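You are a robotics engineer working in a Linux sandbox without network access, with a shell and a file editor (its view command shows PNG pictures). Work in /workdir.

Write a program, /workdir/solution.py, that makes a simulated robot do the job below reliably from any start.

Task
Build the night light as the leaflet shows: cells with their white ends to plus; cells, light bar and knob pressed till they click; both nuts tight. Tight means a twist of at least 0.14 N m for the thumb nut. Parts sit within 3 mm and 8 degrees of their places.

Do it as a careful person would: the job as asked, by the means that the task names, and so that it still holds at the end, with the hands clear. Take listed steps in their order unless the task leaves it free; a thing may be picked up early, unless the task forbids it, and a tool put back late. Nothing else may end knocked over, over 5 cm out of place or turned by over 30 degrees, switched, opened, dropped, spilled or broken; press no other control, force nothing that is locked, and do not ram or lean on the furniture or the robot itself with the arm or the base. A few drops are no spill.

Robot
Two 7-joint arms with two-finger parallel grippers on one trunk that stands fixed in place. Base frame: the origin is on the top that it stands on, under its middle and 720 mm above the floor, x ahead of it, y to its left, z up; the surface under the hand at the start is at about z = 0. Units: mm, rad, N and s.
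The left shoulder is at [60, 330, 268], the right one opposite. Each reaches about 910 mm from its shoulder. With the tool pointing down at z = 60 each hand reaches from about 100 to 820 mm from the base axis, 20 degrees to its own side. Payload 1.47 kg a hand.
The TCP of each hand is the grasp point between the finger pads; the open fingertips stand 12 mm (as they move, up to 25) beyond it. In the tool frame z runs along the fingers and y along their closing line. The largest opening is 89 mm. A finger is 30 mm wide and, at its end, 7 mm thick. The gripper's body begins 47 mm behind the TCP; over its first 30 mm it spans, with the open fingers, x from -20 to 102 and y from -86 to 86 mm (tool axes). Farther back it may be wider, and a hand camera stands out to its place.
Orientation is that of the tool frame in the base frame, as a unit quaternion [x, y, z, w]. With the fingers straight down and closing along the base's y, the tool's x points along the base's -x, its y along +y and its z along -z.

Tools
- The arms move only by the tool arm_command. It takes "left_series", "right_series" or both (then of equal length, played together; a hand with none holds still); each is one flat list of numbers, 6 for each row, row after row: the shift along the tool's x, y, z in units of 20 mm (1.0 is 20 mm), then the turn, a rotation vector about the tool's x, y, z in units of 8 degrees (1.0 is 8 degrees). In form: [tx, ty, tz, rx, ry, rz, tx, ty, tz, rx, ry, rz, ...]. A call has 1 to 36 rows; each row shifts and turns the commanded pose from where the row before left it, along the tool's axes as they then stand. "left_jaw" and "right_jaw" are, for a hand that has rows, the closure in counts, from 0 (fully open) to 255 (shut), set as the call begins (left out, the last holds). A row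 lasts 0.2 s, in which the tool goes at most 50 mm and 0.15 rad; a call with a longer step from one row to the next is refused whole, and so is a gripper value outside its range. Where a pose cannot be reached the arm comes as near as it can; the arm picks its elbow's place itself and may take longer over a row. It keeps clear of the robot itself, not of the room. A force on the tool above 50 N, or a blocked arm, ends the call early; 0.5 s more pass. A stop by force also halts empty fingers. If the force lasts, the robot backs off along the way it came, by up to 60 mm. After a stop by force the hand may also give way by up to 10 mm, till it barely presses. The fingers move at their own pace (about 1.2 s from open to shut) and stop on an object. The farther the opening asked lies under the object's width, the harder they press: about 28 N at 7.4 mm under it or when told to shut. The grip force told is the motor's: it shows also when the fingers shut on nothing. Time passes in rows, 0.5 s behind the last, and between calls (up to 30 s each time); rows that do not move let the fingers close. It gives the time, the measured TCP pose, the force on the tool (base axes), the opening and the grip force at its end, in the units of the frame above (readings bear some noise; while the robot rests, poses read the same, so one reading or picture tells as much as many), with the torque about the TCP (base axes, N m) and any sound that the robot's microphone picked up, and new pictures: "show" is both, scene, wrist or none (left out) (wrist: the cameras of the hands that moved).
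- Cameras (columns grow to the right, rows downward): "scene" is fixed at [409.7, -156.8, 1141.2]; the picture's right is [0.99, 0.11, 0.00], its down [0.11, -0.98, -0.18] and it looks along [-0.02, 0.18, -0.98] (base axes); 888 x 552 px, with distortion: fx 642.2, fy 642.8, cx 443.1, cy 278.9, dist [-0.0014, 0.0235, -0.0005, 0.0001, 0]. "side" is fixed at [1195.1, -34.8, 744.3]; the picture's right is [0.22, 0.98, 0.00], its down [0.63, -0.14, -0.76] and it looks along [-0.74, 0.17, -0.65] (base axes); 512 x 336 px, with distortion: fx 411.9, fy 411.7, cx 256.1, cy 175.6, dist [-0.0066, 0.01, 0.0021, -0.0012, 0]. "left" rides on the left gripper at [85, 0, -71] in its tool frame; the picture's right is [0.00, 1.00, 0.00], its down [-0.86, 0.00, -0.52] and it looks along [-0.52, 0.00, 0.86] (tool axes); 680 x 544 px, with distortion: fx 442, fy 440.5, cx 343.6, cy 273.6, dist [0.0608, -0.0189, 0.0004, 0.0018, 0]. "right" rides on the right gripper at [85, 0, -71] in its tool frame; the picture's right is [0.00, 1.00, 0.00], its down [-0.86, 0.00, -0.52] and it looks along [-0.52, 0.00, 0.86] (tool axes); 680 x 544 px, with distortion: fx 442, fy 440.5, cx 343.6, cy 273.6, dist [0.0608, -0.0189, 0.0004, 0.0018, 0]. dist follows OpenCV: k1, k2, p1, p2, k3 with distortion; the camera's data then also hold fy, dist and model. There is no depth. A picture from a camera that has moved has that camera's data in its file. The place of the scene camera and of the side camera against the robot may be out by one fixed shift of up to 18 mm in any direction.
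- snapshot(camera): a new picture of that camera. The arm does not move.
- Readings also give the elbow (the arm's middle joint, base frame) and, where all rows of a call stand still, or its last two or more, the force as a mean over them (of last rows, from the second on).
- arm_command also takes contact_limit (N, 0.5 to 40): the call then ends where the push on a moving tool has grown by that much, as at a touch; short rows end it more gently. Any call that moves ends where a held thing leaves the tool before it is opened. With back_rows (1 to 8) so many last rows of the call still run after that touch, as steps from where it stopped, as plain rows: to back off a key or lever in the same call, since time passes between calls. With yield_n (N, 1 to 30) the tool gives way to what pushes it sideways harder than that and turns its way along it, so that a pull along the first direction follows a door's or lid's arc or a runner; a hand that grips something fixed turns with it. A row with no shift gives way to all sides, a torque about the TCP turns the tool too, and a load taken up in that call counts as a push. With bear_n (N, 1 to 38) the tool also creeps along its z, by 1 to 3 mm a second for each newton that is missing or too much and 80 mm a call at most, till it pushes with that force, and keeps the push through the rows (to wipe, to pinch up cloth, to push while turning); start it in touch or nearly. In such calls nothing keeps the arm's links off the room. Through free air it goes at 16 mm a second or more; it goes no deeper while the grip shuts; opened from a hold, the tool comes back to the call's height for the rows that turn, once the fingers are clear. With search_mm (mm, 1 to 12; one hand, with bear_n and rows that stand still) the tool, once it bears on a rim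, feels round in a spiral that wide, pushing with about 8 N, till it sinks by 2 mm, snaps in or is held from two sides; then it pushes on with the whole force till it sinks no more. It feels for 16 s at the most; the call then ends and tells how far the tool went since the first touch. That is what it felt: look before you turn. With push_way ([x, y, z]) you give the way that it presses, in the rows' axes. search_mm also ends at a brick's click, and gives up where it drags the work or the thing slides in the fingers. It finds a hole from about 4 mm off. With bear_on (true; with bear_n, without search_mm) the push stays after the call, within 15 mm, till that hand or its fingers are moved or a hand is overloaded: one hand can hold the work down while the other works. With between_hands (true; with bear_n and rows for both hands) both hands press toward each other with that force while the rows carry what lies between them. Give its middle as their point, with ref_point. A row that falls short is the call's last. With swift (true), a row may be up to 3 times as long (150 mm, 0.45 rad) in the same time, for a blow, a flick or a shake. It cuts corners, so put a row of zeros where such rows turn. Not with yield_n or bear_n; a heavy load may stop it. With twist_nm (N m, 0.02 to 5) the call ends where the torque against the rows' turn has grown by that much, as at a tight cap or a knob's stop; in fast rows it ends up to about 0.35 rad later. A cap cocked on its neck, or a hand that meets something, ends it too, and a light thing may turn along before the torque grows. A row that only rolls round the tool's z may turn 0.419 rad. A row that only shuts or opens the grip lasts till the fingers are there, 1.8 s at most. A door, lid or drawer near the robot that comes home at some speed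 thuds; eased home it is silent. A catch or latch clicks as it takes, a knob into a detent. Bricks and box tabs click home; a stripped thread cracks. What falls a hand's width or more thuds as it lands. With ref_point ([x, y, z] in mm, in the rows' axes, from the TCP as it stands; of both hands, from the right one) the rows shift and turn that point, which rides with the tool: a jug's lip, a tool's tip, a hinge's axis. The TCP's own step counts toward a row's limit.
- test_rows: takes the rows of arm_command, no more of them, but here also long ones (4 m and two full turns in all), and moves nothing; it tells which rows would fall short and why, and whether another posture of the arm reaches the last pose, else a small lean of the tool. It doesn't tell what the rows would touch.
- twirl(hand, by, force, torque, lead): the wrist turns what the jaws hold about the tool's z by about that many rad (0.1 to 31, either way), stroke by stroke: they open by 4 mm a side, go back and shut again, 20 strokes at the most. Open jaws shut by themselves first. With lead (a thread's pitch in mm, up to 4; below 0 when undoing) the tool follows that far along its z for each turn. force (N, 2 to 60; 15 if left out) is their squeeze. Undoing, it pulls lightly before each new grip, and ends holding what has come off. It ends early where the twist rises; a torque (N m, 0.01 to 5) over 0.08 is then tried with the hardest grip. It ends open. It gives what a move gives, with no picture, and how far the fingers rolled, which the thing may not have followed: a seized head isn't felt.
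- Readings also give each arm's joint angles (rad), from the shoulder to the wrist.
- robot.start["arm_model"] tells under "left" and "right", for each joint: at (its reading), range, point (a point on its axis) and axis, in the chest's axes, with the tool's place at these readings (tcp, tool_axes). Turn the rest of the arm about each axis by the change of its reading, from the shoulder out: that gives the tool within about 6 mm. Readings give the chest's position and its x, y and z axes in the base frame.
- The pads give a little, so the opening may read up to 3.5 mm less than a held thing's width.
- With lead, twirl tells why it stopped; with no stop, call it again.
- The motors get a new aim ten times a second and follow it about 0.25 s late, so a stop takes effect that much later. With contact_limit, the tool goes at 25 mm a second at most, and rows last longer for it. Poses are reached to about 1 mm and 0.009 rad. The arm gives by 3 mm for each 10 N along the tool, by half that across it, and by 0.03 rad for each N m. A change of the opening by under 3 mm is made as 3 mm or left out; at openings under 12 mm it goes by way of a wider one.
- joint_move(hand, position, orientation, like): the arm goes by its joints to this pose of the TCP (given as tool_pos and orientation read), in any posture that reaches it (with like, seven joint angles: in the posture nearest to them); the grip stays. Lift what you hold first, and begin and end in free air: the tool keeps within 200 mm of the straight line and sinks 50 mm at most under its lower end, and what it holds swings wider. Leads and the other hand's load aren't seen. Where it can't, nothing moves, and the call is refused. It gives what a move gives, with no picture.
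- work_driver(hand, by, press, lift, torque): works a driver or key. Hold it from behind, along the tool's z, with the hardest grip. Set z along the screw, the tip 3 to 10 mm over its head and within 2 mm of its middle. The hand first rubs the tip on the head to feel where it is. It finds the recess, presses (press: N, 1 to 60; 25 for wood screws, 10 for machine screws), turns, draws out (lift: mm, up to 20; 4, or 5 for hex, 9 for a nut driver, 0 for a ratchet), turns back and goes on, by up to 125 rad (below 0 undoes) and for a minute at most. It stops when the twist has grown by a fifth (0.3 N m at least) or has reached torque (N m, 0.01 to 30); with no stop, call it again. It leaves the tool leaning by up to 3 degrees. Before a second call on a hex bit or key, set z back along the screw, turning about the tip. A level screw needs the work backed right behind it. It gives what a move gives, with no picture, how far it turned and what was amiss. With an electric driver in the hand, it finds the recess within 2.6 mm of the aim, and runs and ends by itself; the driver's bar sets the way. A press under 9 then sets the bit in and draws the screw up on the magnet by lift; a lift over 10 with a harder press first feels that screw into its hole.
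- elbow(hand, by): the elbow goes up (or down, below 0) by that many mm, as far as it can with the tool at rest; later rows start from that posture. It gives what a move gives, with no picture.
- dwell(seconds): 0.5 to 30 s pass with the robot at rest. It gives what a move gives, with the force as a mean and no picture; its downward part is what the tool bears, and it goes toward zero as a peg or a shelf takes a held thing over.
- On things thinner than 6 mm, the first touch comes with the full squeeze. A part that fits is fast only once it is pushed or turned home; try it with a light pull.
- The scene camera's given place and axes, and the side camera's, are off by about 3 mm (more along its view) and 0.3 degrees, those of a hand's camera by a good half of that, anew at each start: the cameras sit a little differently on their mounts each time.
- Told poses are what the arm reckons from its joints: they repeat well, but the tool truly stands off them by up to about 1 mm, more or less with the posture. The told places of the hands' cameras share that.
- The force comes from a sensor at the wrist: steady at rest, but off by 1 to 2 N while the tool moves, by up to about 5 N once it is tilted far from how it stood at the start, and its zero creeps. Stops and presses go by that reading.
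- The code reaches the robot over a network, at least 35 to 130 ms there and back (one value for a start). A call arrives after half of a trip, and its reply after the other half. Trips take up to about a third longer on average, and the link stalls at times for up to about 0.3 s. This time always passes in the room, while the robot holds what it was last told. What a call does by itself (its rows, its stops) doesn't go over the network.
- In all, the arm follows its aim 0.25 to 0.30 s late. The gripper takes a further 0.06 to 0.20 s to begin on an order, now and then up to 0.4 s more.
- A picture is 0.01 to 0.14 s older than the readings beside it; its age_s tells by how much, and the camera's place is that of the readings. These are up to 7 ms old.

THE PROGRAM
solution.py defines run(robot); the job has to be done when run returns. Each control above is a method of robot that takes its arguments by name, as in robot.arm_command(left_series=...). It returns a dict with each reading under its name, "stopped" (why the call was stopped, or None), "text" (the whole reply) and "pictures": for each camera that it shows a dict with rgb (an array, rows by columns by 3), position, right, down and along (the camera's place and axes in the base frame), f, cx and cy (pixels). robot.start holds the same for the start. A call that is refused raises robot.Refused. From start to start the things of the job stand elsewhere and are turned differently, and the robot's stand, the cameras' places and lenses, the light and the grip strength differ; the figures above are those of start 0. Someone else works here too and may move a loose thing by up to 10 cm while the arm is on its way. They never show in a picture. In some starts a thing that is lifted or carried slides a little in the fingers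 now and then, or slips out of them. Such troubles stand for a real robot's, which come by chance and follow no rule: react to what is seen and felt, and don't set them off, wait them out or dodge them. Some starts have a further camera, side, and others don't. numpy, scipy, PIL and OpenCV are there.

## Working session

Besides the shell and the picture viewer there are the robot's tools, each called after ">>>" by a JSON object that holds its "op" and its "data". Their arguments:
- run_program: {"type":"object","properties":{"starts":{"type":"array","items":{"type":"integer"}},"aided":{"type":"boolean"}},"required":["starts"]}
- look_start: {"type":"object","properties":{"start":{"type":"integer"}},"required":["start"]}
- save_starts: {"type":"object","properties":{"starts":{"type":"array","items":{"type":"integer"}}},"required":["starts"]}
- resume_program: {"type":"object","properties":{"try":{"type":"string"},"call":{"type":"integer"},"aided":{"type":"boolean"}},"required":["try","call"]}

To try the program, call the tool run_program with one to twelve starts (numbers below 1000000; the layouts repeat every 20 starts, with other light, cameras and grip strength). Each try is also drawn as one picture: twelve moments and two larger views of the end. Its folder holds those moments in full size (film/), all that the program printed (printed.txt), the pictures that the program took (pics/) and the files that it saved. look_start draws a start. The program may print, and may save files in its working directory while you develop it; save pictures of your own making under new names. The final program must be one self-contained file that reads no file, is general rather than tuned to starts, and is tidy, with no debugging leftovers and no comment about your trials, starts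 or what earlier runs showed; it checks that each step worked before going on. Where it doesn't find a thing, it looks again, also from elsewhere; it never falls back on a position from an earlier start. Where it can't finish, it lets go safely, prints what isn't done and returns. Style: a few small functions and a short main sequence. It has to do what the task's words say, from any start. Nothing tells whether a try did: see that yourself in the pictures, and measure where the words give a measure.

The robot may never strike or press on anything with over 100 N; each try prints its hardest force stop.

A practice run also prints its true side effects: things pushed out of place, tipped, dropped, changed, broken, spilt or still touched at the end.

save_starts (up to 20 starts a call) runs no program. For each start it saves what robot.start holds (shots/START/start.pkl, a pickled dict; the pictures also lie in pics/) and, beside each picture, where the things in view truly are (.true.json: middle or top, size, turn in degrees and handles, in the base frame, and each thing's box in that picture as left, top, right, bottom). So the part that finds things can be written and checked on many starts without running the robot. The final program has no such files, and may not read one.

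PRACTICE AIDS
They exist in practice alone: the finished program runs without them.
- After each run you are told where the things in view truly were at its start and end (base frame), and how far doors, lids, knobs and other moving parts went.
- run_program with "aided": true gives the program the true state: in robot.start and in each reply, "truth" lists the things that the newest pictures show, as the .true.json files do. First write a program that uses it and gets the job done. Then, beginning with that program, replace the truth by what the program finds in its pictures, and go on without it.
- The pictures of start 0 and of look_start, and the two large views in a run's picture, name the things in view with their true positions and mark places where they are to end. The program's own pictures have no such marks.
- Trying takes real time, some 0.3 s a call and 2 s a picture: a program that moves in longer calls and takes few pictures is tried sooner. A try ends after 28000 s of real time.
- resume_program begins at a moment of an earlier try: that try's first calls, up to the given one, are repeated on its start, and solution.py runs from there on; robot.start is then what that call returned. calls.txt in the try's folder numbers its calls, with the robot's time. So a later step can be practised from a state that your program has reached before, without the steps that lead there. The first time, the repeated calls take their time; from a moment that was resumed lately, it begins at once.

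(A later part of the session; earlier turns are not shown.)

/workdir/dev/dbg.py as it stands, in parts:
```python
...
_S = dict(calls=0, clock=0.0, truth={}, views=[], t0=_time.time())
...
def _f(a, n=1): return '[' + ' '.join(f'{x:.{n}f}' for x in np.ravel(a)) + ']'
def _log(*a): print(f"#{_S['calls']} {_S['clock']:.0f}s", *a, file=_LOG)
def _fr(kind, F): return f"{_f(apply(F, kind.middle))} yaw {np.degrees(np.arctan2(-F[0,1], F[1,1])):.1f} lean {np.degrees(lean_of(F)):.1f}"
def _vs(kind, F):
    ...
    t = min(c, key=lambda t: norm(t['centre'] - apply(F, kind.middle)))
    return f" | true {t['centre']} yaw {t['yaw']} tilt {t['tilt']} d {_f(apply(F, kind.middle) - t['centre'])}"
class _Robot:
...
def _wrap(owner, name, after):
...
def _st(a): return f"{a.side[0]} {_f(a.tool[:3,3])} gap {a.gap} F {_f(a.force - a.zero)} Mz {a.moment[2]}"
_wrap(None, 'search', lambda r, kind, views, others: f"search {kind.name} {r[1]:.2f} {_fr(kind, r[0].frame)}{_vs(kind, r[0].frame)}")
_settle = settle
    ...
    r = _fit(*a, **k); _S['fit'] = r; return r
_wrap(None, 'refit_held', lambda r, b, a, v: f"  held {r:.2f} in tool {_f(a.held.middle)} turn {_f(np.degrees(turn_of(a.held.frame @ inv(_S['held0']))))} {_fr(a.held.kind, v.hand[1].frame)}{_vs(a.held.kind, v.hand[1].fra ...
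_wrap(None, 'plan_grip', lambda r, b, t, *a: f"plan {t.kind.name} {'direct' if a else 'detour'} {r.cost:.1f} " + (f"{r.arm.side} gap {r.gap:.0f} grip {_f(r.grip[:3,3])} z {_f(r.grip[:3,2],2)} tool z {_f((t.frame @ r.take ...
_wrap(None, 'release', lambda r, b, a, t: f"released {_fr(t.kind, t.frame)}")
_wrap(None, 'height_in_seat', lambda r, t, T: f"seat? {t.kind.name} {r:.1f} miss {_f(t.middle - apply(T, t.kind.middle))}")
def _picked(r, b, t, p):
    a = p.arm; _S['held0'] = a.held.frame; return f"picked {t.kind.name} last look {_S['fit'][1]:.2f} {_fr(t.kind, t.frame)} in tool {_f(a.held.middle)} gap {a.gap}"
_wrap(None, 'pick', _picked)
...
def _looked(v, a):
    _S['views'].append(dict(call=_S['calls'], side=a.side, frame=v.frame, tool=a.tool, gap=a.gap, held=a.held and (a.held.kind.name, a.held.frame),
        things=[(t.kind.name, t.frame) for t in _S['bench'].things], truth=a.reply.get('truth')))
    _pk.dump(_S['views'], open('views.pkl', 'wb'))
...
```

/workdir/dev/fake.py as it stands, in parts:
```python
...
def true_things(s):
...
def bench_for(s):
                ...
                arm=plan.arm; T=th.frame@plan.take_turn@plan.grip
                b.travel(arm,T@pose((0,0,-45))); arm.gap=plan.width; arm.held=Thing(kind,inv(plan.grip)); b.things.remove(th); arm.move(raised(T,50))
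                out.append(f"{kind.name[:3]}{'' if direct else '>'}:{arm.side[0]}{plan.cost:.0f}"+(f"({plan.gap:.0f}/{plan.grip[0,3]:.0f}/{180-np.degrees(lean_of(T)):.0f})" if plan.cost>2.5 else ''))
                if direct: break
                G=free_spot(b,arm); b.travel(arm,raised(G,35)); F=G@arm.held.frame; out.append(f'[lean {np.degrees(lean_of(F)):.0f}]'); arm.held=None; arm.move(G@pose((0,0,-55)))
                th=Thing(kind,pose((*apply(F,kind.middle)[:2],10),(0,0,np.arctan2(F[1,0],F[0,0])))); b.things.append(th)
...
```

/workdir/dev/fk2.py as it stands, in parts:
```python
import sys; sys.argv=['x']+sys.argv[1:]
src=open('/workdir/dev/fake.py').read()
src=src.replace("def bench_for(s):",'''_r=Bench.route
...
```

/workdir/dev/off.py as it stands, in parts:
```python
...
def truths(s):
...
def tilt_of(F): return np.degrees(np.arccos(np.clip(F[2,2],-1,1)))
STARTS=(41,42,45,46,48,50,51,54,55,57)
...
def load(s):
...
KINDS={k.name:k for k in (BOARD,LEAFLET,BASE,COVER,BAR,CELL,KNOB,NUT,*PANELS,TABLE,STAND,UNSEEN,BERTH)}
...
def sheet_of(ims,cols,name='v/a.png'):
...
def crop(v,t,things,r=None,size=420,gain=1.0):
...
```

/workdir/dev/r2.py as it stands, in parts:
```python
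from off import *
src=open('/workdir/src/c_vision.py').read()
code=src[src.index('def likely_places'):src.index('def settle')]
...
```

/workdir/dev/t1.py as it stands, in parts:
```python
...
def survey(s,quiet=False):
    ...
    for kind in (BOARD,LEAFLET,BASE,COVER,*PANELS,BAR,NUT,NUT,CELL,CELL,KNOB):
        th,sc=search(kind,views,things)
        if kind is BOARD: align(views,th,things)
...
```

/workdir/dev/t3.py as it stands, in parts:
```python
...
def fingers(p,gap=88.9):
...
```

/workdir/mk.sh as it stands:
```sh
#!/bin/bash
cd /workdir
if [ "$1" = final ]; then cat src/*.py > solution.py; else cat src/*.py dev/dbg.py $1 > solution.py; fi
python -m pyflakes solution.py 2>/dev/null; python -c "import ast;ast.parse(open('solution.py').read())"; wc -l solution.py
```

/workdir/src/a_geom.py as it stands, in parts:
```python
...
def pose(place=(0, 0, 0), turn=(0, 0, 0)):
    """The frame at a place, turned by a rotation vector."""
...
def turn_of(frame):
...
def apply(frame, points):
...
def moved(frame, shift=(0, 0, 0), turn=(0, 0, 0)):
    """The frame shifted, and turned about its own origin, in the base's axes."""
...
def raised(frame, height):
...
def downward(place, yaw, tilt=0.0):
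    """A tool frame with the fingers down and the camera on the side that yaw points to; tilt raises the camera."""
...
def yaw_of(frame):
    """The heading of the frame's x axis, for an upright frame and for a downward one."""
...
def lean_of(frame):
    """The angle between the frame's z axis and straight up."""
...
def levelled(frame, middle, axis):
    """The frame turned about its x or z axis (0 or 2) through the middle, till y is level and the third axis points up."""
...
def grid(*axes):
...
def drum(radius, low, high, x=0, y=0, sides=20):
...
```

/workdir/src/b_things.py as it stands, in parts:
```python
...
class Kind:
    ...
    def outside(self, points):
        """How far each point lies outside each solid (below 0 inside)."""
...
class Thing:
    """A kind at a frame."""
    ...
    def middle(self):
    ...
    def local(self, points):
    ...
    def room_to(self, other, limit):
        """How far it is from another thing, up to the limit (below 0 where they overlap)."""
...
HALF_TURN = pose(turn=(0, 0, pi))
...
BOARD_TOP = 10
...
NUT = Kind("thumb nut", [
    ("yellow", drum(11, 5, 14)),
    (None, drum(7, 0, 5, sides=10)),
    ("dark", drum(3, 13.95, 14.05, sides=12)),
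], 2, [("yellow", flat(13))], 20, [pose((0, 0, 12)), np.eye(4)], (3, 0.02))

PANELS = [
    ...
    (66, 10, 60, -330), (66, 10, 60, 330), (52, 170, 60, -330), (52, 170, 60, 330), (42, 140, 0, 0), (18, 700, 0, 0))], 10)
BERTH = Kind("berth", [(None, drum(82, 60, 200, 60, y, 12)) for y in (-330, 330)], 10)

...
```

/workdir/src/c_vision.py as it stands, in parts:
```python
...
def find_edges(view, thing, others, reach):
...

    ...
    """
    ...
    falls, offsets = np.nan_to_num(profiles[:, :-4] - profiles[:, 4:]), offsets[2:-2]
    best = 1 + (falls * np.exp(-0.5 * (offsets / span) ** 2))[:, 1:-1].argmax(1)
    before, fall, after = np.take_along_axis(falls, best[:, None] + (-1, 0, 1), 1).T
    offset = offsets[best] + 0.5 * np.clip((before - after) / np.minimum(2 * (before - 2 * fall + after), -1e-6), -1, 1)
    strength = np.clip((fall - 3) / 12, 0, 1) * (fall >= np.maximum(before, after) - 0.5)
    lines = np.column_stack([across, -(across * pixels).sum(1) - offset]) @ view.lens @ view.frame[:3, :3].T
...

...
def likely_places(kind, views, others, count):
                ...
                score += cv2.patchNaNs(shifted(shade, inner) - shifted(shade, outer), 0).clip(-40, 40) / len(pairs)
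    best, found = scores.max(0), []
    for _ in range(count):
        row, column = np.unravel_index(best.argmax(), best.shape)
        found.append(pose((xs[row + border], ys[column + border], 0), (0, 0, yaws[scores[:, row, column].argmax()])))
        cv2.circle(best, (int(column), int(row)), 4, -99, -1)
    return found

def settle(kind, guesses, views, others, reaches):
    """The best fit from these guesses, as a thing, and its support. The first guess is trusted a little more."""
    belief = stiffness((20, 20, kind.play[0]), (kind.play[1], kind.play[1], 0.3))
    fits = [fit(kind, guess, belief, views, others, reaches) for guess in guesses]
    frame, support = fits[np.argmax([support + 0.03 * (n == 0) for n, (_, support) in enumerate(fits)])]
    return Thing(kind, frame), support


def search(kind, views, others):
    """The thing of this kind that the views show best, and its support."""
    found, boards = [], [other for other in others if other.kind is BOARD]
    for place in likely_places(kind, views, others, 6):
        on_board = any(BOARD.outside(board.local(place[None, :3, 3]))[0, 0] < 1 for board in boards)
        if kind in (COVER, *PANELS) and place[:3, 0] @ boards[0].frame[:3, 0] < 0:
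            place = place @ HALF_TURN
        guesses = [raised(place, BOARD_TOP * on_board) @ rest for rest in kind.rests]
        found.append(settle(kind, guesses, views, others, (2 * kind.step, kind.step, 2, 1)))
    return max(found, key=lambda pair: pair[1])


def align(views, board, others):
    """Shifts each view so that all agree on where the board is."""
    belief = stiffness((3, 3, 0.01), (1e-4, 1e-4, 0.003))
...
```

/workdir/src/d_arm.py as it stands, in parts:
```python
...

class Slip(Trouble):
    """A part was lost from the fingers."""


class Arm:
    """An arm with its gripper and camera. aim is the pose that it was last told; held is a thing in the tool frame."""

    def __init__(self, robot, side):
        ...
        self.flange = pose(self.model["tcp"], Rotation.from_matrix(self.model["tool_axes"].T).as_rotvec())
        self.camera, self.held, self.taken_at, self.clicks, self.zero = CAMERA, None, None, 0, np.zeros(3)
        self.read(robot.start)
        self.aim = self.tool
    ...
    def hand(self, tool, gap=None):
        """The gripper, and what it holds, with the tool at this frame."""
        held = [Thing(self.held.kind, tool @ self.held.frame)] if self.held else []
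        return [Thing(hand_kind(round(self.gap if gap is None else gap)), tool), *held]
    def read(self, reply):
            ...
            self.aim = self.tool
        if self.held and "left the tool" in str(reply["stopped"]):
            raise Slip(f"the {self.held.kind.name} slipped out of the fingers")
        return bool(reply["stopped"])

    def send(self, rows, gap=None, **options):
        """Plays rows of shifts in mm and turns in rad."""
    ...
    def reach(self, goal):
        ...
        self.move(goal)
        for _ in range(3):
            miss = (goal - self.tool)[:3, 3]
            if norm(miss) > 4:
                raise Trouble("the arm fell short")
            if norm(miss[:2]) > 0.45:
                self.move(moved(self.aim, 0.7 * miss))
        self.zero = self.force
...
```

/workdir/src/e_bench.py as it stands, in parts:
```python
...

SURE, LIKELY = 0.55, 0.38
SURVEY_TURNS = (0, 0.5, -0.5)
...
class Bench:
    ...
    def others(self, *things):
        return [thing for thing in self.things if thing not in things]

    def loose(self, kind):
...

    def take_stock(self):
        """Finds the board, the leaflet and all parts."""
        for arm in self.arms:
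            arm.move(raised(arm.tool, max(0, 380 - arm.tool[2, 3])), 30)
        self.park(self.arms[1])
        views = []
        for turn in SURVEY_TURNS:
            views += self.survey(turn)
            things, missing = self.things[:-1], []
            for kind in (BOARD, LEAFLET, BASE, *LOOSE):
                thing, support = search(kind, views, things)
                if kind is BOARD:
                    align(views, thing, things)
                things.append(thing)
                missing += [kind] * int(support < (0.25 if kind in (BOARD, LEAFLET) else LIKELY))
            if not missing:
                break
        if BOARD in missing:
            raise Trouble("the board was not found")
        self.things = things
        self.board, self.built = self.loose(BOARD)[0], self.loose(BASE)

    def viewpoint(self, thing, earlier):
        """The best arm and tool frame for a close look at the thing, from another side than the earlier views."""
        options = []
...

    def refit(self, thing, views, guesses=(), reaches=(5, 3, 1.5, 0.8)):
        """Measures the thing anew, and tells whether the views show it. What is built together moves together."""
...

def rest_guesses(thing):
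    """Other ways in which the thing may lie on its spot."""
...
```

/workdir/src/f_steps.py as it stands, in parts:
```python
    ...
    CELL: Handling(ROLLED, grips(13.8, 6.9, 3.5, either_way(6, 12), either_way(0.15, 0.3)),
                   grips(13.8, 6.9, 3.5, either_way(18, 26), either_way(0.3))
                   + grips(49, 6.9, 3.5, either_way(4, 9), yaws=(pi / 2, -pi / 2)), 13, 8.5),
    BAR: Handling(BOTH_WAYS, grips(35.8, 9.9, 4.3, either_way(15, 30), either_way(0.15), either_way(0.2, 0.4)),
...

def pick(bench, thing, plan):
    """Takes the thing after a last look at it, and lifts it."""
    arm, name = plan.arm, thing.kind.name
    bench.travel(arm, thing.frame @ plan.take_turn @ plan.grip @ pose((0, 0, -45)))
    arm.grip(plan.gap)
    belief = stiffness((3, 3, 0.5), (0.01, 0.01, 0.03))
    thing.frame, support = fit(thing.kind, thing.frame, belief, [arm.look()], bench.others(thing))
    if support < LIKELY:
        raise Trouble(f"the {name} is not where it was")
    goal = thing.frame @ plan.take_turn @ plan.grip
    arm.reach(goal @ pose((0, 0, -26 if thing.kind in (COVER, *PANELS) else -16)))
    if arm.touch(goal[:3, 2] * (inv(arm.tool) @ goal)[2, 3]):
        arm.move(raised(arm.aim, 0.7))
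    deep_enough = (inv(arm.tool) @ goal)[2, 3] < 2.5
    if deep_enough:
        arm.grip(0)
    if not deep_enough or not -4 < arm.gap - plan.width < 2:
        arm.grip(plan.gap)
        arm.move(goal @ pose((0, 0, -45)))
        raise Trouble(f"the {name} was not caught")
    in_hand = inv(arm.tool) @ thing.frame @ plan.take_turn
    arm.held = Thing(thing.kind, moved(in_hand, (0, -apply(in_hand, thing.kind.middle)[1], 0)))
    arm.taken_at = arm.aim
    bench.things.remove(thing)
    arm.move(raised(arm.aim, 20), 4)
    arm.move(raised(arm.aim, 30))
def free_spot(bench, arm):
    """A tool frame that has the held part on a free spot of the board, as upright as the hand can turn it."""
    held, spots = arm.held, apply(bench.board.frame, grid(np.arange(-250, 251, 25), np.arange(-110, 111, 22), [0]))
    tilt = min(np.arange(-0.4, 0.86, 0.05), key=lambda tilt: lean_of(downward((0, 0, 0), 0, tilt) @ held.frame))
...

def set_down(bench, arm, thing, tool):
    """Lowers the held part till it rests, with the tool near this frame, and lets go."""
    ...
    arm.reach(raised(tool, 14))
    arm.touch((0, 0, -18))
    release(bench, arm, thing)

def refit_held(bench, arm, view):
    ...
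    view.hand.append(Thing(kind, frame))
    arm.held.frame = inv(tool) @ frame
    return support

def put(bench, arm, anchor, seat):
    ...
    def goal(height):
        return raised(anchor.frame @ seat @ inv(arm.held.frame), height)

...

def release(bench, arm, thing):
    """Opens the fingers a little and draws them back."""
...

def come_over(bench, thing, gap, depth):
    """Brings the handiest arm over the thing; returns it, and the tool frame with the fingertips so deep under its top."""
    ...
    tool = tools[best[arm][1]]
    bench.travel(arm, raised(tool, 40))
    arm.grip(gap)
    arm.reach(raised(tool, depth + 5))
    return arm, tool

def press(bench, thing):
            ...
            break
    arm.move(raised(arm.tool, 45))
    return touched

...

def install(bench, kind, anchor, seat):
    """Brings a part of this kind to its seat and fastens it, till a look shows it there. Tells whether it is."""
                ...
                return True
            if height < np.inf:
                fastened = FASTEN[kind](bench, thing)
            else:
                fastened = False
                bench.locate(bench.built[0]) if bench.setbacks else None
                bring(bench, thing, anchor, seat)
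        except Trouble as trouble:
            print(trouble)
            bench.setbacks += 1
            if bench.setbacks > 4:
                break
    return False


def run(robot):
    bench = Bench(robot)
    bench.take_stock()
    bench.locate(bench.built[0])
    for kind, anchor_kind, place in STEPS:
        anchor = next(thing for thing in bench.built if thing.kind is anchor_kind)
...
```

```bash
cd /workdir && python - <<'E'
def sub(f,a,b,n=1):
    s=open(f).read(); assert a in s,(f,a); open(f,'w').write(s.replace(a,b) if n==0 else s.replace(a,b,n))
sub('src/c_vision.py','''    best = 1 + (falls * np.exp(-0.5 * (offsets / span) ** 2))[:, 1:-1].argmax(1)
''','''    peaks = falls[:, 1:-1] * (falls[:, 1:-1] >= np.maximum(falls[:, :-2], falls[:, 2:]))
    best = 1 + (peaks * np.exp(-0.5 * (offsets[1:-1] / span) ** 2)).argmax(1)
''')
sub('src/c_vision.py','(fall >= np.maximum(before, after) - 0.5)','(fall >= np.maximum(before, after))')
E
python dev/r3.py | head -8; for s in 41 45 50 55; do python dev/t1.py $s; done
```

```text
10.9 13 3.0 0.48 [439.6 -80.6  28.7] 0.70 [439.9 -81.8  29.2] 0.47 [255.1 -85.4  28.6] 0.84 [255.2 -82.9  30. ]
10.9 13 3.2 0.49 [439.5 -80.7  28.7] 0.69 [439.9 -81.8  29.2] 0.50 [255.  -85.5  28.8] 0.84 [255.2 -82.9  30.1]
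10.9 13.6 3.0 0.52 [439.6 -80.6  27.8] 0.69 [440.  -81.9  28.9] 0.52 [254.8 -85.3  27.9] 0.84 [255.2 -82.9  29.7]
10.9 13.6 3.2 0.52 [439.6 -80.6  28.1] 0.68 [439.9 -81.8  29. ] 0.51 [254.9 -85.4  28.3] 0.84 [255.2 -82.9  29.7]
11.2 13 3.0 0.56 [439.5 -80.5  27.9] 0.72 [440.1 -81.9  28.7] 0.55 [254.8 -85.1  28. ] 0.84 [255.1 -82.9  29.7]
11.2 13 3.2 0.55 [439.5 -80.5  28. ] 0.71 [440.1 -81.9  28.7] 0.55 [254.8 -85.2  28.3] 0.85 [255.1 -82.9  29.7]
11.2 13.6 3.0 0.61 [439.4 -80.4  27.2] 0.71 [440.2 -82.   28.5] 0.59 [254.8 -85.1  27.7] 0.84 [255.1 -82.9  29.4]
11.2 13.6 3.2 0.57 [439.4 -80.5  27.4] 0.71 [440.2 -82.   28.5] 0.58 [254.7 -85.2  27.8] 0.84 [255.1 -82.9  29.4]
41 board 0.59 (0 1 -1) | leafl 0.67 (1 1 1) | base 0.69 (-0 1 -0) | cover 0.85 (-0 1 -0) | fores 0.83 (-1 2 -0) | mount 0.68 (-1 -0 -0) | sun p 0.86 (0 1 -0) | light 0.75 (0 1 -0) t1/1 | thumb 0.73 (1 0 -0) | thumb 0.69 (1 1 -1) | cell 0.83 (0 0 -1) | cell 0.83 (0 0 -1) | knob 0.85 (0 0 -1) t3/0
45 board 0.53 (-1 0 -1) | leafl 0.57 (0 2 1) | base 0.76 (-1 1 -1) | cover 0.84 (-1 1 -1) | fores 0.87 (-0 1 -0) | mount 0.75 (-1 1 -0) | sun p 0.88 (-0 1 0) | light 0.86 (-1 1 -1) t25/26 | thumb 0.67 (-1 -0 -1) | thumb 0.65 (-1 0 -1) | cell 0.91 (-1 -0 -2) | cell 0.85 (-1 1 -2) | knob 0.80 (-2 0 0) t89/90
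50 board 0.41 (-0 0 -1) | leafl 0.52 (5 -7 1) | base 0.65 (0 1 -0) | cover 0.61 (0 0 -1) | fores 0.67 (1 1 -0) | mount 0.92 (1 -0 -0) | sun p 0.86 (-0 -1 0) | light 0.55 (0 -1 2) t10/9 | thumb 0.78 (-0 -0 1) | thumb 0.68 (-0 -0 1) | cell 0.90 (0 -1 -1) | cell 0.85 (18 -5 -1) | knob 0.53 (370 -486 -7) t90/0
55 board 0.59 (-1 -0 -1) | leafl 0.59 (5 -6 0) | base 0.73 (-1 -0 -0) | cover 0.87 (-2 0 -0) | fores 0.73 (-1 1 -0) | mount 0.89 (-2 -0 -0) | sun p 0.60 (-3 -1 -0) | light 0.91 (-1 -2 -0) t22/22 | thumb 0.81 (-1 -0 -1) | thumb 0.78 (-1 -1 -1) | cell 0.87 (-1 -1 -1) | cell 0.87 (-0 -2 -2) | knob 0.80 (-1 -1 -2) t36/39
```

```bash
cd /workdir && python - <<'E'
def sub(f,a,b,n=1):
    s=open(f).read(); assert a in s,(f,a); open(f,'w').write(s.replace(a,b) if n==0 else s.replace(a,b,n))
sub('src/b_things.py','''    ("yellow", drum(11, 5, 14)),
    (None, drum(7, 0, 5, sides=10)),
    ("dark", drum(3, 13.95, 14.05, sides=12)),
''','''    (None, np.vstack([drum(11, 5, 13.4), drum(10, 13.4, 14)])),
    ("yellow", drum(11.3, 13.3, 13.4)),
    ("yellow", drum(10.3, 4.9, 5)),
    (None, drum(7, 0, 5, sides=10)),
    ("dark", drum(3.05, 13.95, 14.05, sides=12)),
''')
E
cat > dev/r4.py <<'E'
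from t1 import *
al,views,things=survey(50)
k=[t for t in truths(50) if 'knob' in t['name']][0]; print(k['centre'])
K=Thing(KNOB,pose(np.array(k['centre'])-(0,0,8)))
o=things[:-1]
for p in likely_places(KNOB,views,o,6):
    f,s=settle(KNOB,[raised(p,10*(BOARD.outside(things[1].local(p[None,:3,3]))[0,0]<1))@r for r in KNOB.rests],views,o,(4,2,2,1)); print(p[:2,3],round(s,2),f.middle.round())
sheet_of([crop(v,t,o,r=50,size=300) for t in (K,things[-1]) for v in views],4)
E
python dev/r4.py
```

```text
50 board 0.41 (-0 0 -1) | leafl 0.52 (5 -7 1) | base 0.65 (0 1 -0) | cover 0.61 (0 0 -1) | fores 0.67 (1 1 -0) | mount 0.92 (1 -0 -0) | sun p 0.86 (-0 -1 0) | light 0.55 (0 -1 2) t10/9 | thumb 0.00 (-194 -355 -10) | thumb 0.00 (-194 -355 -10) | cell 0.90 (0 -1 -1) | cell 0.85 (18 -5 -1) | knob 0.53 (370 -486 -7) t90/0
[375.0, 34.0, 18.0]
[ 746. -448.] 0.53 [ 745. -452.   11.]
[370.  38.] 0.4 [373.  36.  19.]
[596.  18.] 0.13 [597.  18.  20.]
[ 242. -170.] 0.52 [ 241. -174.   21.]
[380.  42.] 0.3 [377.  38.  20.]
[ 740. -442.] 0.45 [ 738. -442.   11.]
```

View /workdir/v/a.png

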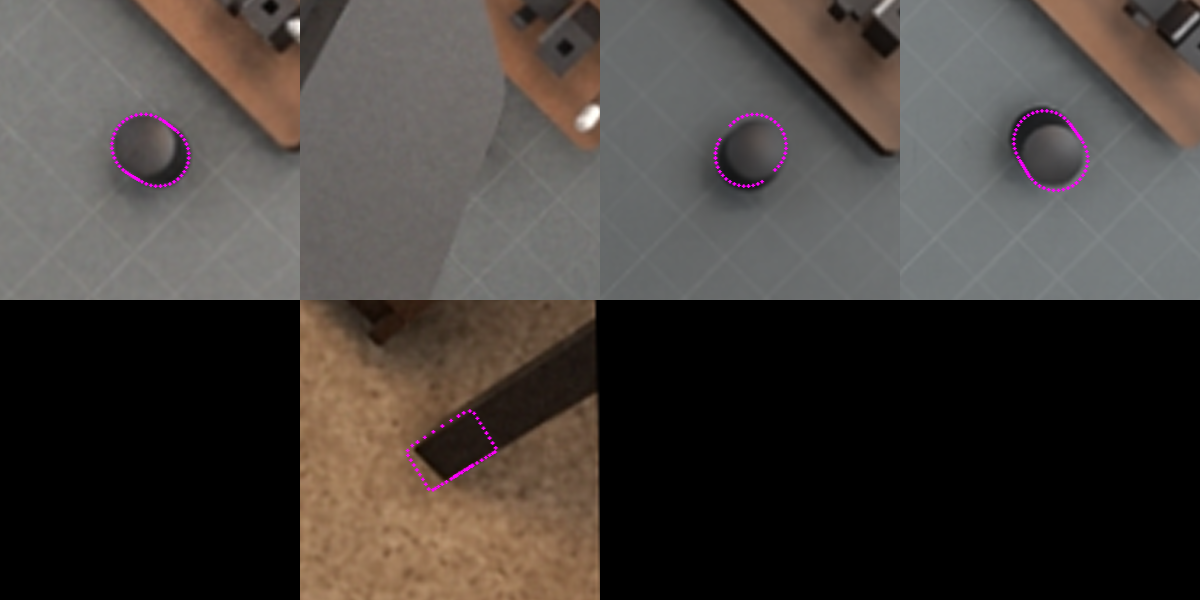

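```bash
cd /workdir && sed -i 's/\[("yellow", flat(13))\], 20/[("yellow", flat(13.35))], 20/' src/b_things.py && cat > dev/r4.py <<'E'
from off import *
from fake import true_things
for s in range(1,20):
    T=true_things(s); b=[t for t in T if t.kind.name=='board'][0]
    print(s,[ (t.kind.name[:2],*b.local(t.middle)[:2].round().astype(int).tolist()) for t in T if t.kind.name in('cell','knob','light bar')],end='; ')
print()
ims=[]
for s in STARTS:
    al,_=load(s); T=[Thing(KINDS[t.kind.name],t.frame) for t in true_things(s)]; k=[t for t in T if t.kind is KNOB][0]
    V=[v for t,v in al if 'knob' in t]
    if not V: continue
    o=[t for t in T if t is not k]
    f,sup=settle(KNOB,[k.frame,*rest_guesses(k)],V,o,(5,3,1.5,.8)); print(s,len(V),round(sup,2),(f.middle-k.middle).round(1),round(tilt_of(f.frame)))
    ims+=[crop(v,f,o,size=200) for v in V[:2]]
sheet_of(ims,8)
E
python dev/r4.py
```

```text
1 [('ce', -342, 13), ('ce', -243, -39), ('li', -151, -61), ('kn', -203, 159)]; 2 [('ce', -341, -25), ('ce', -359, 113), ('li', -247, -122), ('kn', -159, -170)]; 3 [('ce', -326, 13), ('ce', -246, 116), ('li', -256, -106), ('kn', -42, -154)]; 4 [('ce', -390, -37), ('ce', -308, 45), ('li', -141, -79), ('kn', -114, 128)]; 5 [('ce', -338, -37), ('ce', -164, 110), ('li', -162, -45), ('kn', -213, -173)]; 6 [('ce', -253, -39), ('ce', -281, -122), ('li', -205, -100), ('kn', -311, 50)]; 7 [('ce', -343, 22), ('ce', -216, 125), ('li', -155, -123), ('kn', -208, -63)]; 8 [('ce', -257, -37), ('ce', -201, 138), ('li', 15, -154), ('kn', 93, 174), ('ce', -258, -37)]; 9 [('ce', -324, 11), ('ce', -307, 109), ('li', -160, -137), ('kn', -272, -77)]; 10 [('ce', -292, -13), ('ce', 11, 195), ('li', -157, -141), ('kn', -61, 49)]; 11 [('ce', -315, 2), ('ce', -211, -83), ('li', -287, -148), ('kn', -315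, 112)]; 12 [('ce', -315, 17), ('ce', -239, -201), ('li', 20, -163), ('kn', -208, 141), ('ce', -315, 18)]; 13 [('ce', -340, 22), ('ce', -183, -42), ('li', -33, -159), ('kn', -282, -135)]; 14 [('ce', -320, 11), ('ce', -336, 45), ('li', -149, -120), ('kn', -273, 174)]; 15 [('ce', -311, -4), ('ce', -147, -181), ('li', -308, -117), ('kn', -125, 169)]; 16 [('ce', -334, 34), ('ce', 148, -74), ('li', -249, -92), ('kn', -241, 9)]; 17 [('ce', -368, -82), ('ce', -84, -148), ('li', -164, -164), ('kn', -211, -13)]; 18 [('ce', -322, -18), ('ce', -235, -78), ('li', 11, -179), ('kn', -104, -173)]; 19 [('ce', -338, -46), ('ce', -222, 134), ('li', -252, -94), ('kn', -156, -150)]; 
41 1 0.81 [0.7 0.5 0.8] 0
42 2 0.74 [1.  1.2 1.5] 36
45 7 0.67 [0.  0.1 0.3] 90
46 2 0.82 [-0.1 -0.4 -0.5] 2
48 1 0.81 [-0.2  1.  -0.8] 92
50 2 0.81 [0.8 0.5 1.7] 2
51 1 0.79 [0.9 0.5 0.4] 1
57 2 0.8 [0.1 0.8 1.1] 2
```

View /workdir/v/a.png

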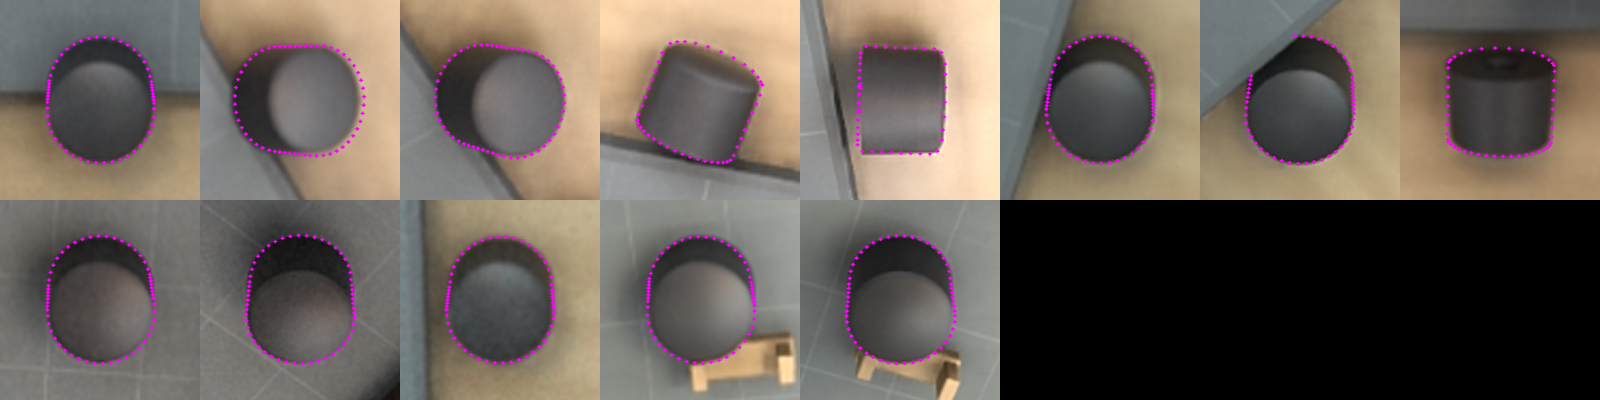

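```bash
cd /workdir && python - <<'E'
def sub(f,a,b,n=1):
    s=open(f).read(); assert a in s,(f,a); open(f,'w').write(s.replace(a,b) if n==0 else s.replace(a,b,n))
def between(f,a,b,new):
    s=open(f).read(); i=s.index(a); j=s.index(b,i) if b else len(s); open(f,'w').write(s[:i]+new+s[j:])
C,D,E_,F='src/c_vision.py','src/d_arm.py','src/e_bench.py','src/f_steps.py'
sub(C,'''    best, found = scores.max(0), []
''','''    best, found = scores.max(0), []
    for board in (other for other in others if other.kind is BOARD):
        places = board.local(grid(xs[border:-border], ys[border:-border], [0]))
        best[(abs(places[:, :2]) > BOARD.half[:2] + 200).any(1).reshape(best.shape)] = -99
''')
between(C,'def settle','def align','''def settle(kind, guesses, views, others, reaches):
    """The best fit from these guesses, as a thing, and its support. The first guess is trusted a little more."""
    belief = stiffness((20, 20, kind.play[0]), (kind.play[1], kind.play[1], 0.3))
    fits = [fit(kind, guess, belief, views, others, reaches) for guess in guesses]
    frame, support = fits[np.argmax([support + 0.03 * (n == 0) for n, (_, support) in enumerate(fits)])]
    thing = Thing(kind, frame)
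    return thing, support * all(norm(thing.middle - other.middle) > 10 for other in others if other.kind is kind)


def search(kind, views, others):
    """Things of this kind that the views seem to show, each with its support, the best first."""
    found, boards = [], [other for other in others if other.kind is BOARD]
    for place in likely_places(kind, views, others, 6):
        on_board = any(BOARD.outside(board.local(place[None, :3, 3]))[0, 0] < 1 for board in boards)
        if kind in (COVER, *PANELS) and place[:3, 0] @ boards[0].frame[:3, 0] < 0:
            place = place @ HALF_TURN
        guesses = [raised(place, BOARD_TOP * on_board) @ rest for rest in kind.rests]
        found.append(settle(kind, guesses, views, others, (2 * kind.step, kind.step, 2, 1)))
    return sorted(found, key=lambda pair: -pair[1])


''')
sub(D,'''class Slip(Trouble):
    """A part was lost from the fingers."""


''','')
sub(D,'''aim is the pose that it was last told; held is a thing in the tool frame."""''','''aim is the pose that it was last told; grasp, the held part's in the tool."""''')
sub(D,'''        self.camera, self.held, self.taken_at, self.clicks, self.zero = CAMERA, None, None, 0, np.zeros(3)
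''','''        self.camera, self.clicks, self.zero = CAMERA, 0, np.zeros(3)
        self.held = self.grasp = self.taken_at = None
''')
sub(D,'Thing(self.held.kind, tool @ self.held.frame)','Thing(self.held.kind, tool @ self.grasp)')
between(D,'        if self.held and "left','        return bool(reply','''        if self.held and "left the tool" in str(reply["stopped"]):
            lost, self.held = self.held, None
            lost.frame = raised(self.tool @ self.grasp, (self.taken_at - self.tool)[2, 3])
            raise Trouble(f"the {lost.kind.name} slipped out of the fingers")
''')
sub(E_,'''        return [thing for thing in self.things if thing not in things]
''','''        """The things on the table but these."""
        return [thing for thing in self.things if thing not in (*things, *(arm.held for arm in self.arms))]
''')
between(E_,'    def take_stock','    def viewpoint','''    def take_stock(self):
        """Finds the board, the leaflet and all parts, and looks closer at the parts that are in doubt."""
        for arm in self.arms:
            arm.move(raised(arm.tool, max(0, 380 - arm.tool[2, 3])), 30)
        self.park(self.arms[1])
        views, supports, fixtures = [], {}, self.things[:-1]
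        for turn in SURVEY_TURNS:
            views += self.survey(turn)
            self.board, support = search(BOARD, views, fixtures)[0]
            if support > LIKELY - 0.1:
                break
        else:
            raise Trouble("the board was not found")
        align(views, self.board, fixtures)
        self.things = [*fixtures, self.board]
        for kind in (LEAFLET, BASE, *LOOSE):
            thing, supports[thing] = search(kind, views, self.things)[0]
            self.things.append(thing)
        self.built = self.loose(BASE)
        for thing, support in supports.items():
            if thing.kind is BASE or (thing.kind in LOOSE and support < SURE):
                self.locate(thing)

''')
between(E_,'    def refit','def rest_guesses','''    def on_base(self, thing):
        return (abs(self.built[0].local(thing.middle)[:2]) < BASE.half[:2]).all() and thing.kind in (BASE, *LOOSE)

    def shift(self, thing, frame):
        """Notes that the thing is at this frame. All that is on the base goes along with what is built."""
        change = frame @ inv(thing.frame)
        for part in list(filter(self.on_base, self.others())) if thing in self.built else [thing]:
            part.frame = change @ part.frame

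    def refit(self, thing, views, guesses=(), reaches=(5, 3, 1.5, 0.8)):
        """Measures the thing anew, and tells whether the views show it."""
        found, support = settle(thing.kind, [thing.frame, *guesses], views, self.others(thing), reaches)
        if thing.kind in (CELL, KNOB, NUT):
            found.frame = levelled(found.frame, thing.kind.middle, 0 if thing.kind is CELL else 2)
        if support > LIKELY:
            self.shift(thing, found.frame)
        return support > LIKELY

    def measure(self, thing):
        """Looks at the thing and its neighbours from two sides or more; returns the views, and whether they show it."""
        views = self.look_at(thing, self.look_at(thing, []))
        for other in self.others(thing, *self.built[1:]):
            if other.kind in (BOARD, BASE, BAR, CELL, KNOB) and other.room_to(thing, 30) < 30:
                self.refit(other, views)
        seen = self.refit(thing, views, rest_guesses(thing))
        if seen and thing.kind in (KNOB, NUT) and lean_of(thing.frame) > 0.25:
            views = self.look_at(thing, self.look_at(thing, views))
            seen = self.refit(thing, views, rest_guesses(thing))
        return views, seen

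    def locate(self, thing):
        """Measures the thing; where it is not seen, searches for it nearby and then all over the table."""
        views, seen = self.measure(thing)
        if not seen and thing not in self.built and self.on_base(thing):
            self.locate(self.built[0])
            views, seen = self.measure(thing)
        for turn in () if seen else (None, *SURVEY_TURNS[::-1]):
            views, tried = views if turn is None else self.survey(turn), []
            others = self.others(thing, *(self.built if thing in self.built else ()))
            for found, support in search(thing.kind, views, others):
                if support > LIKELY - 0.1 and all(norm(found.middle - place) > 15 for place in tried):
                    tried.append(found.middle)
                    self.shift(thing, found.frame)
                    if self.measure(thing)[1]:
                        return
        if not seen:
            raise Trouble(f"the {thing.kind.name} was not found")


''')
sub(E_,'SURE, LIKELY = 0.55, 0.38','SURE, LIKELY = 0.6, 0.45')
sub(F,'''    arm.held = Thing(thing.kind, moved(in_hand, (0, -apply(in_hand, thing.kind.middle)[1], 0)))
    arm.taken_at = arm.aim
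    bench.things.remove(thing)
''','''    arm.held, arm.taken_at = thing, arm.aim
    arm.grasp = moved(in_hand, (0, -apply(in_hand, thing.kind.middle)[1], 0))
''')
sub(F,'''    held, spots = arm.held, apply''','''    held, spots = Thing(arm.held.kind, arm.grasp), apply''')
sub(F,'def set_down(bench, arm, thing, tool):','def set_down(bench, arm, tool):')
sub(F,'''    arm.touch((0, 0, -18))
    release(bench, arm, thing)''','''    arm.touch((0, 0, -18))
    release(arm)''')
sub(F,'''    arm.held.frame = inv(tool) @ frame
''','''    arm.grasp = inv(tool) @ frame
''')
sub(F,'inv(arm.held.frame), height)','inv(arm.grasp), height)')
sub(F,'''        for _ in range(3):
            if arm.touch((0, 0, (goal(-3) - arm.tool)[2, 3])):
                arm.push(4)
            if (arm.tool - goal(0))[2, 3] < handling.slack:
                return
''','''        for _ in range(3):
            arm.touch((0, 0, (goal(-3) - arm.tool)[2, 3]))
            if (arm.tool - goal(0))[2, 3] < handling.slack:
                return
            arm.push(4)
''')
between(F,'def release','def come_over','''def release(arm):
    """Opens the fingers a little and draws them back."""
    arm.held.frame, arm.held = arm.tool @ arm.grasp, None
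    arm.grip(max(arm.gap + 10, 14))
    arm.move(arm.aim @ pose((0, 0, -55)))


''')
sub(F,'''    arm.move(raised(arm.tool, 45))
    return touched''','''    arm.push(5)
    arm.push(0)
    arm.move(raised(arm.aim, 45))
    return touched''')
between(F,'    pick(bench, thing, plan)\n    try:','def install','''    pick(bench, thing, plan)
    if plan is direct:
        put(bench, plan.arm, anchor, seat @ plan.put_turn)
        plan.arm.grasp = plan.arm.grasp @ inv(plan.put_turn)
        release(plan.arm)
    else:
        set_down(bench, plan.arm, free_spot(bench, plan.arm))


def let_go(bench):
    """Puts a part that is still in the fingers back where it was taken, or failing that down where it is."""
    arm = bench.out
    try:
        if arm.held:
            set_down(bench, arm, arm.taken_at)
    except Trouble:
        if arm.held:
            arm.touch((0, 0, -arm.tool[2, 3]))
            release(arm)


''')
between(F,'''            if height < np.inf:''','def run','''            if height < np.inf:
                fastened = FASTEN[kind](bench, thing)
            else:
                fastened = False
                bring(bench, thing, anchor, seat)
        except Trouble as trouble:
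            print(trouble)
            let_go(bench)
            bench.setbacks += 1
            if bench.setbacks > 4:
                break
            bench.locate(bench.built[0])
    return False


''')
sub(F,'''    bench.locate(bench.built[0])
    for kind, anchor_kind''','''    for kind, anchor_kind''')
G='dev/dbg.py'
sub(G,'''lambda r, kind, views, others: f"search {kind.name} {r[1]:.2f} {_fr(kind, r[0].frame)}{_vs(kind, r[0].frame)}")''','''lambda r, kind, views, others: f"search {kind.name} {r[0][1]:.2f} {_fr(kind, r[0][0].frame)}{_vs(kind, r[0][0].frame)}")''')
sub(G,"{_f(a.held.middle)} turn {_f(np.degrees(turn_of(a.held.frame @ inv(_S['held0']))))}","{_f(apply(a.grasp, a.held.kind.middle))} turn {_f(np.degrees(turn_of(a.grasp @ inv(_S['held0']))))}")
sub(G,'''_wrap(None, 'release', lambda r, b, a, t: f"released {_fr(t.kind, t.frame)}")''','''_wrap(None, 'release', lambda r, a: "released")''')
sub(G,'''_S['held0'] = a.held.frame; return f"picked {t.kind.name} last look {_S['fit'][1]:.2f} {_fr(t.kind, t.frame)} in tool {_f(a.held.middle)} gap {a.gap}"''','''_S['held0'] = a.grasp; return f"picked {t.kind.name} last look {_S['fit'][1]:.2f} {_fr(t.kind, t.frame)} in tool {_f(apply(a.grasp, t.kind.middle))} gap {a.gap} F {_f(a.force - a.zero)}"''')
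sub(G,"(a.held.kind.name, a.held.frame)","(a.held.kind.name, a.grasp)")
sub(G,"for t in _S['bench'].things]","for t in _S['bench'].others()]")
sub(G,'''return f" | true {t['centre']} yaw {t['yaw']} tilt {t['tilt']} d {_f(apply(F, kind.middle) - t['centre'])}"''','''return f" | d {_f(apply(F, kind.middle) - t['centre'])} yaw {t['yaw']:.0f} tilt {t['tilt']}"''')
K='dev/fake.py'
sub(K,"arm.held=Thing(kind,inv(plan.grip)); b.things.remove(th);","arm.held=th; arm.grasp=inv(plan.grip); b.things.remove(th);")
sub(K,"F=G@arm.held.frame","F=G@arm.grasp")
sub('dev/t1.py','th,sc=search(kind,views,things)','th,sc=search(kind,views,things)[0]')
E
./mk.sh; python dev/t1.py 50; python - <<'E'
import sys; sys.path.insert(0,'/workdir/dev')
from fake import *
b=bench_for(4)
for c in b.loose(CELL): print(c.middle, np.degrees(yaw_of(c.frame)))
E
```

```text
1291 solution.py
50 board 0.41 (-0 0 -1) | leafl 0.52 (5 -7 1) | base 0.65 (0 1 -0) | cover 0.61 (0 0 -1) | fores 0.67 (1 1 -0) | mount 0.92 (1 -0 -0) | sun p 0.86 (-0 -1 0) | light 0.55 (0 -1 2) t10/9 | thumb 0.80 (-0 -0 0) | thumb 0.74 (-0 -1 1) | cell 0.90 (0 -1 -1) | cell 0.85 (18 -5 -1) | knob 0.52 (-134 -208 3) t33/0
[ 167. -295.    7.] 137.0
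[ 167. -179.   14.] -131.0
```

```bash
cd /workdir && cat > dev/x8.py <<'E'

def _run(robot):
    b=Bench(robot); b.take_stock(); a=b.arms[1]
    col=np.array([60,-330,0]); d=np.array([107,35,0])/112.6
    b.travel(a,downward(col+d*220+(0,0,150),-1.0))
    for yaw in (-1.9,-0.75,0.3,1.2,2.4):
        T=[downward(col+d*r+(0,0,29),yaw) for r in (200,170,160,150,140,130,120,110,100,90)]
        rows=[]; p=a.aim
        for t in T:
            c=inv(p)@t; rows+=list(np.r_[c[:3,3],turn_of(c)]/ROW_UNITS); p=t
        r=robot.test_rows(left_series=[float(x) for x in rows])
        _log('PROBE',yaw,[round(min(h.room_to(Thing(STAND),200) for h in a.hand(t,27))) for t in T],r['text'][:500].replace('\n',' | '))
E
./mk.sh dev/x8.py
```

```text
1303 solution.py
```

>>> {"op": "run_program", "data": {"starts": [44], "aided": true}}

```text
start 44: the program ran to its end; ended at 46 s after 25 calls; force stops 0; side effects: none; picture: runs/013_start44/film.png
truly, at the start (base frame, mm): slotted cover middle [347.0, 105.0, 29.0], turned -138.0 degrees; forest panel middle [626.0, 88.0, 38.0], turned 45.0 degrees; mountain panel middle [566.0, 148.0, 52.0], turned 45.0 degrees; sun panel middle [505.0, 210.0, 68.0], turned 45.0 degrees; battery cell middle [167.0, -295.0, 7.0], turned 137.0 degrees; battery cell middle [167.0, -179.0, 14.0], turned -131.0 degrees; light bar middle [373.0, -149.0, 18.0], turned -57.0 degrees; thumb nut middle [209.0, -131.0, 29.0], turned 45.0 degrees; thumb nut middle [255.0, -85.0, 29.0], turned 45.0 degrees; dimmer knob middle [246.0, 17.0, 18.0], turned 43.0 degrees; night light leaflet middle [271.0, 297.0, 133.0], turned 46.0 degrees; night light kit board middle [417.0, 7.0, 14.0], turned 45.0 degrees; night light base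 middle [438.0, -14.0, 39.0], turned 45.0 degrees
truly, at the end (base frame, mm): slotted cover middle [347.0, 105.0, 29.0], turned -138.0 degrees; forest panel middle [626.0, 88.0, 38.0], turned 45.0 degrees; mountain panel middle [566.0, 148.0, 52.0], turned 45.0 degrees; sun panel middle [505.0, 210.0, 68.0], turned 45.0 degrees; battery cell middle [167.0, -295.0, 7.0], turned 137.0 degrees; battery cell middle [167.0, -179.0, 14.0], turned -131.0 degrees; light bar middle [373.0, -149.0, 18.0], turned -57.0 degrees; thumb nut middle [209.0, -131.0, 29.0], turned 45.0 degrees; thumb nut middle [255.0, -85.0, 29.0], turned 45.0 degrees; dimmer knob middle [246.0, 17.0, 18.0], turned 43.0 degrees; night light base middle [438.0, -14.0, 39.0], turned 45.0 degrees; night light kit board middle [417.0, 7.0, 14.0], turned 45.0 degrees
```

```bash
cd /workdir && grep 'PROBE\|search\|Error' runs/013*/log.txt | cut -c1-620
```

```text
#15 26s search board 0.56 [419.8 9.6 13.3] yaw 45.0 lean 0.0 | d [2.8 2.6 -0.7] yaw 45 tilt 0
#15 26s search leaflet 0.58 [272.8 298.2 133.5] yaw 45.8 lean 0.0 | d [1.8 1.2 0.5] yaw 46 tilt 0
#15 26s search base 0.70 [439.1 -13.3 38.8] yaw 45.0 lean 0.0 | d [1.1 0.7 -0.2] yaw 45 tilt 0
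#15 26s search cover 0.83 [347.8 106.6 29.2] yaw 42.3 lean 0.6 | d [0.8 1.6 0.2] yaw -138 tilt 0
#15 26s search forest panel 0.73 [626.9 90.3 37.9] yaw 45.0 lean 0.2 | d [0.9 2.3 -0.1] yaw 45 tilt 0
#15 26s search mountain panel 0.89 [566.4 149.4 51.6] yaw 45.0 lean 0.5 | d [0.4 1.4 -0.4] yaw 45 tilt 0
#15 26s search sun panel 0.83 [504.8 210.3 68.1] yaw 45.0 lean 1.3 | d [-0.2 0.3 0.1] yaw 45 tilt 1
#15 26s search light bar 0.85 [374.2 -147.8 19.1] yaw 123.3 lean 24.0 | d [1.2 1.2 1.1] yaw -57 tilt 24
#15 26s search thumb nut 0.85 [255.6 -84.1 28.5] yaw -1.3 lean 0.0 | d [0.6 0.9 -0.5] yaw 45 tilt 0
#15 26s search thumb nut 0.82 [209.7 -130.1 28.3] yaw -1.7 lean 0.0 | d [0.7 0.9 -0.7] yaw 45 tilt 0
#15 26s search cell 0.90 [168.1 -294.7 5.2] yaw 137.1 lean 7.4 | d [1.1 0.3 -1.8] yaw 137 tilt 164
#15 26s search cell 0.85 [168.1 -178.5 13.6] yaw -131.8 lean 19.5 | d [1.1 0.5 -0.4] yaw -131 tilt 39
#15 26s search knob 0.81 [247.1 18.1 17.3] yaw 0.1 lean 2.4 | d [1.1 1.1 -0.7] yaw 43 tilt 0
#21 45s PROBE -1.9 [59, 44, 36, 28, 20, 13, 7, -3, -13, -23] left hand would fall short: row 6, 7, 8, 9, 10 (row 6: the arm would meet the robot's body; short by 5.0 mm and 0.0 rad; no clear posture reaches the last pose from here)
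#22 45s PROBE -0.75 [59, 49, 42, 34, 28, 21, 12, 4, -6, -15] left hand would fall short: row 4, 5, 6, 7, 8, 9, 10 (row 4: the arm would meet the robot's body; short by 4.0 mm and 0.0 rad; no clear posture reaches the last pose from here)
#23 45s PROBE 0.3 [90, 61, 51, 41, 31, 21, 11, 1, -9, -19] left hand would fall short: row 7, 8, 9, 10 (row 7: the arm would meet the robot's body; short by 8.0 mm and 0.0 rad; no clear posture reaches the last pose from here; it does with the tool turned by [-0.471, 0.244, 0.0] rad about the base axes)
#24 45s PROBE 1.2 [59, 42, 35, 27, 19, 12, 4, -4, -13, -21] left hand would fall short: row 7, 8, 9, 10 (row 7: the arm would meet the robot's body; short by 11.0 mm and 0.0 rad; no clear posture reaches the last pose from here)
#25 45s PROBE 2.4 [59, 48, 39, 31, 22, 14, 6, -3, -13, -22] left hand would fall short: row 5, 6, 7, 8, 9, 10 (row 5: the arm would meet the robot's body; short by 12.0 mm and 0.0 rad; no clear posture reaches the last pose from here)
```

```bash
cd /workdir && python - <<'E'
def sub(f,a,b,n=1):
    s=open(f).read(); assert a in s,(f,a); open(f,'w').write(s.replace(a,b) if n==0 else s.replace(a,b,n))
F='src/f_steps.py'
sub('src/b_things.py','drum(82, 60, 200, 60, y, 12)','drum(74, 15, 260, 60, y, 16)')
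sub(F,'''either_way(18, 26), either_way(0.3))
''','''either_way(18, 26), either_way(0.3)) + grips(13.8, 6.9, -0.5, either_way(8), (0.4, -0.4))
''')
sub(F,'''    bench.travel(arm, thing.frame @ plan.take_turn @ plan.grip @ pose((0, 0, -45)))
    arm.grip(plan.gap)
''','''    arm.grip(plan.gap)
    bench.travel(arm, thing.frame @ plan.take_turn @ plan.grip @ pose((0, 0, -45)))
''')
sub(F,'''    bench.travel(arm, raised(tool, 40))
    arm.grip(gap)
''','''    arm.grip(gap)
    bench.travel(arm, raised(tool, 40))
''')
sub('dev/fake.py',"b.travel(arm,T@pose((0,0,-45)));","arm.gap=plan.gap; b.travel(arm,T@pose((0,0,-45)));")
E
./mk.sh; python dev/fake.py 4 13 17
```

```text
1291 solution.py
4 cel:l2 cel:l8(21/-12/9) lig:l5(49/-0/1) cov:l1 thu:l0 thu:l0 kno:l0 for:l0 mou:l1 sun:l1 16s 79
13 cel>:l1 [lean 0] cel:l1 cel:l1 lig:r3(49/0/11) cov:r0 thu:l1 thu:l0 kno:l2 for:l1 mou:l1 sun:l1 34s 88
17 cel:l5(21/-12/0) cel:l3(27/0/0) lig:r3(49/0/11) cov:r1 thu:l1 thu:l0 kno:l0 for:l2 mou:l1 sun:l1 26s 82
```

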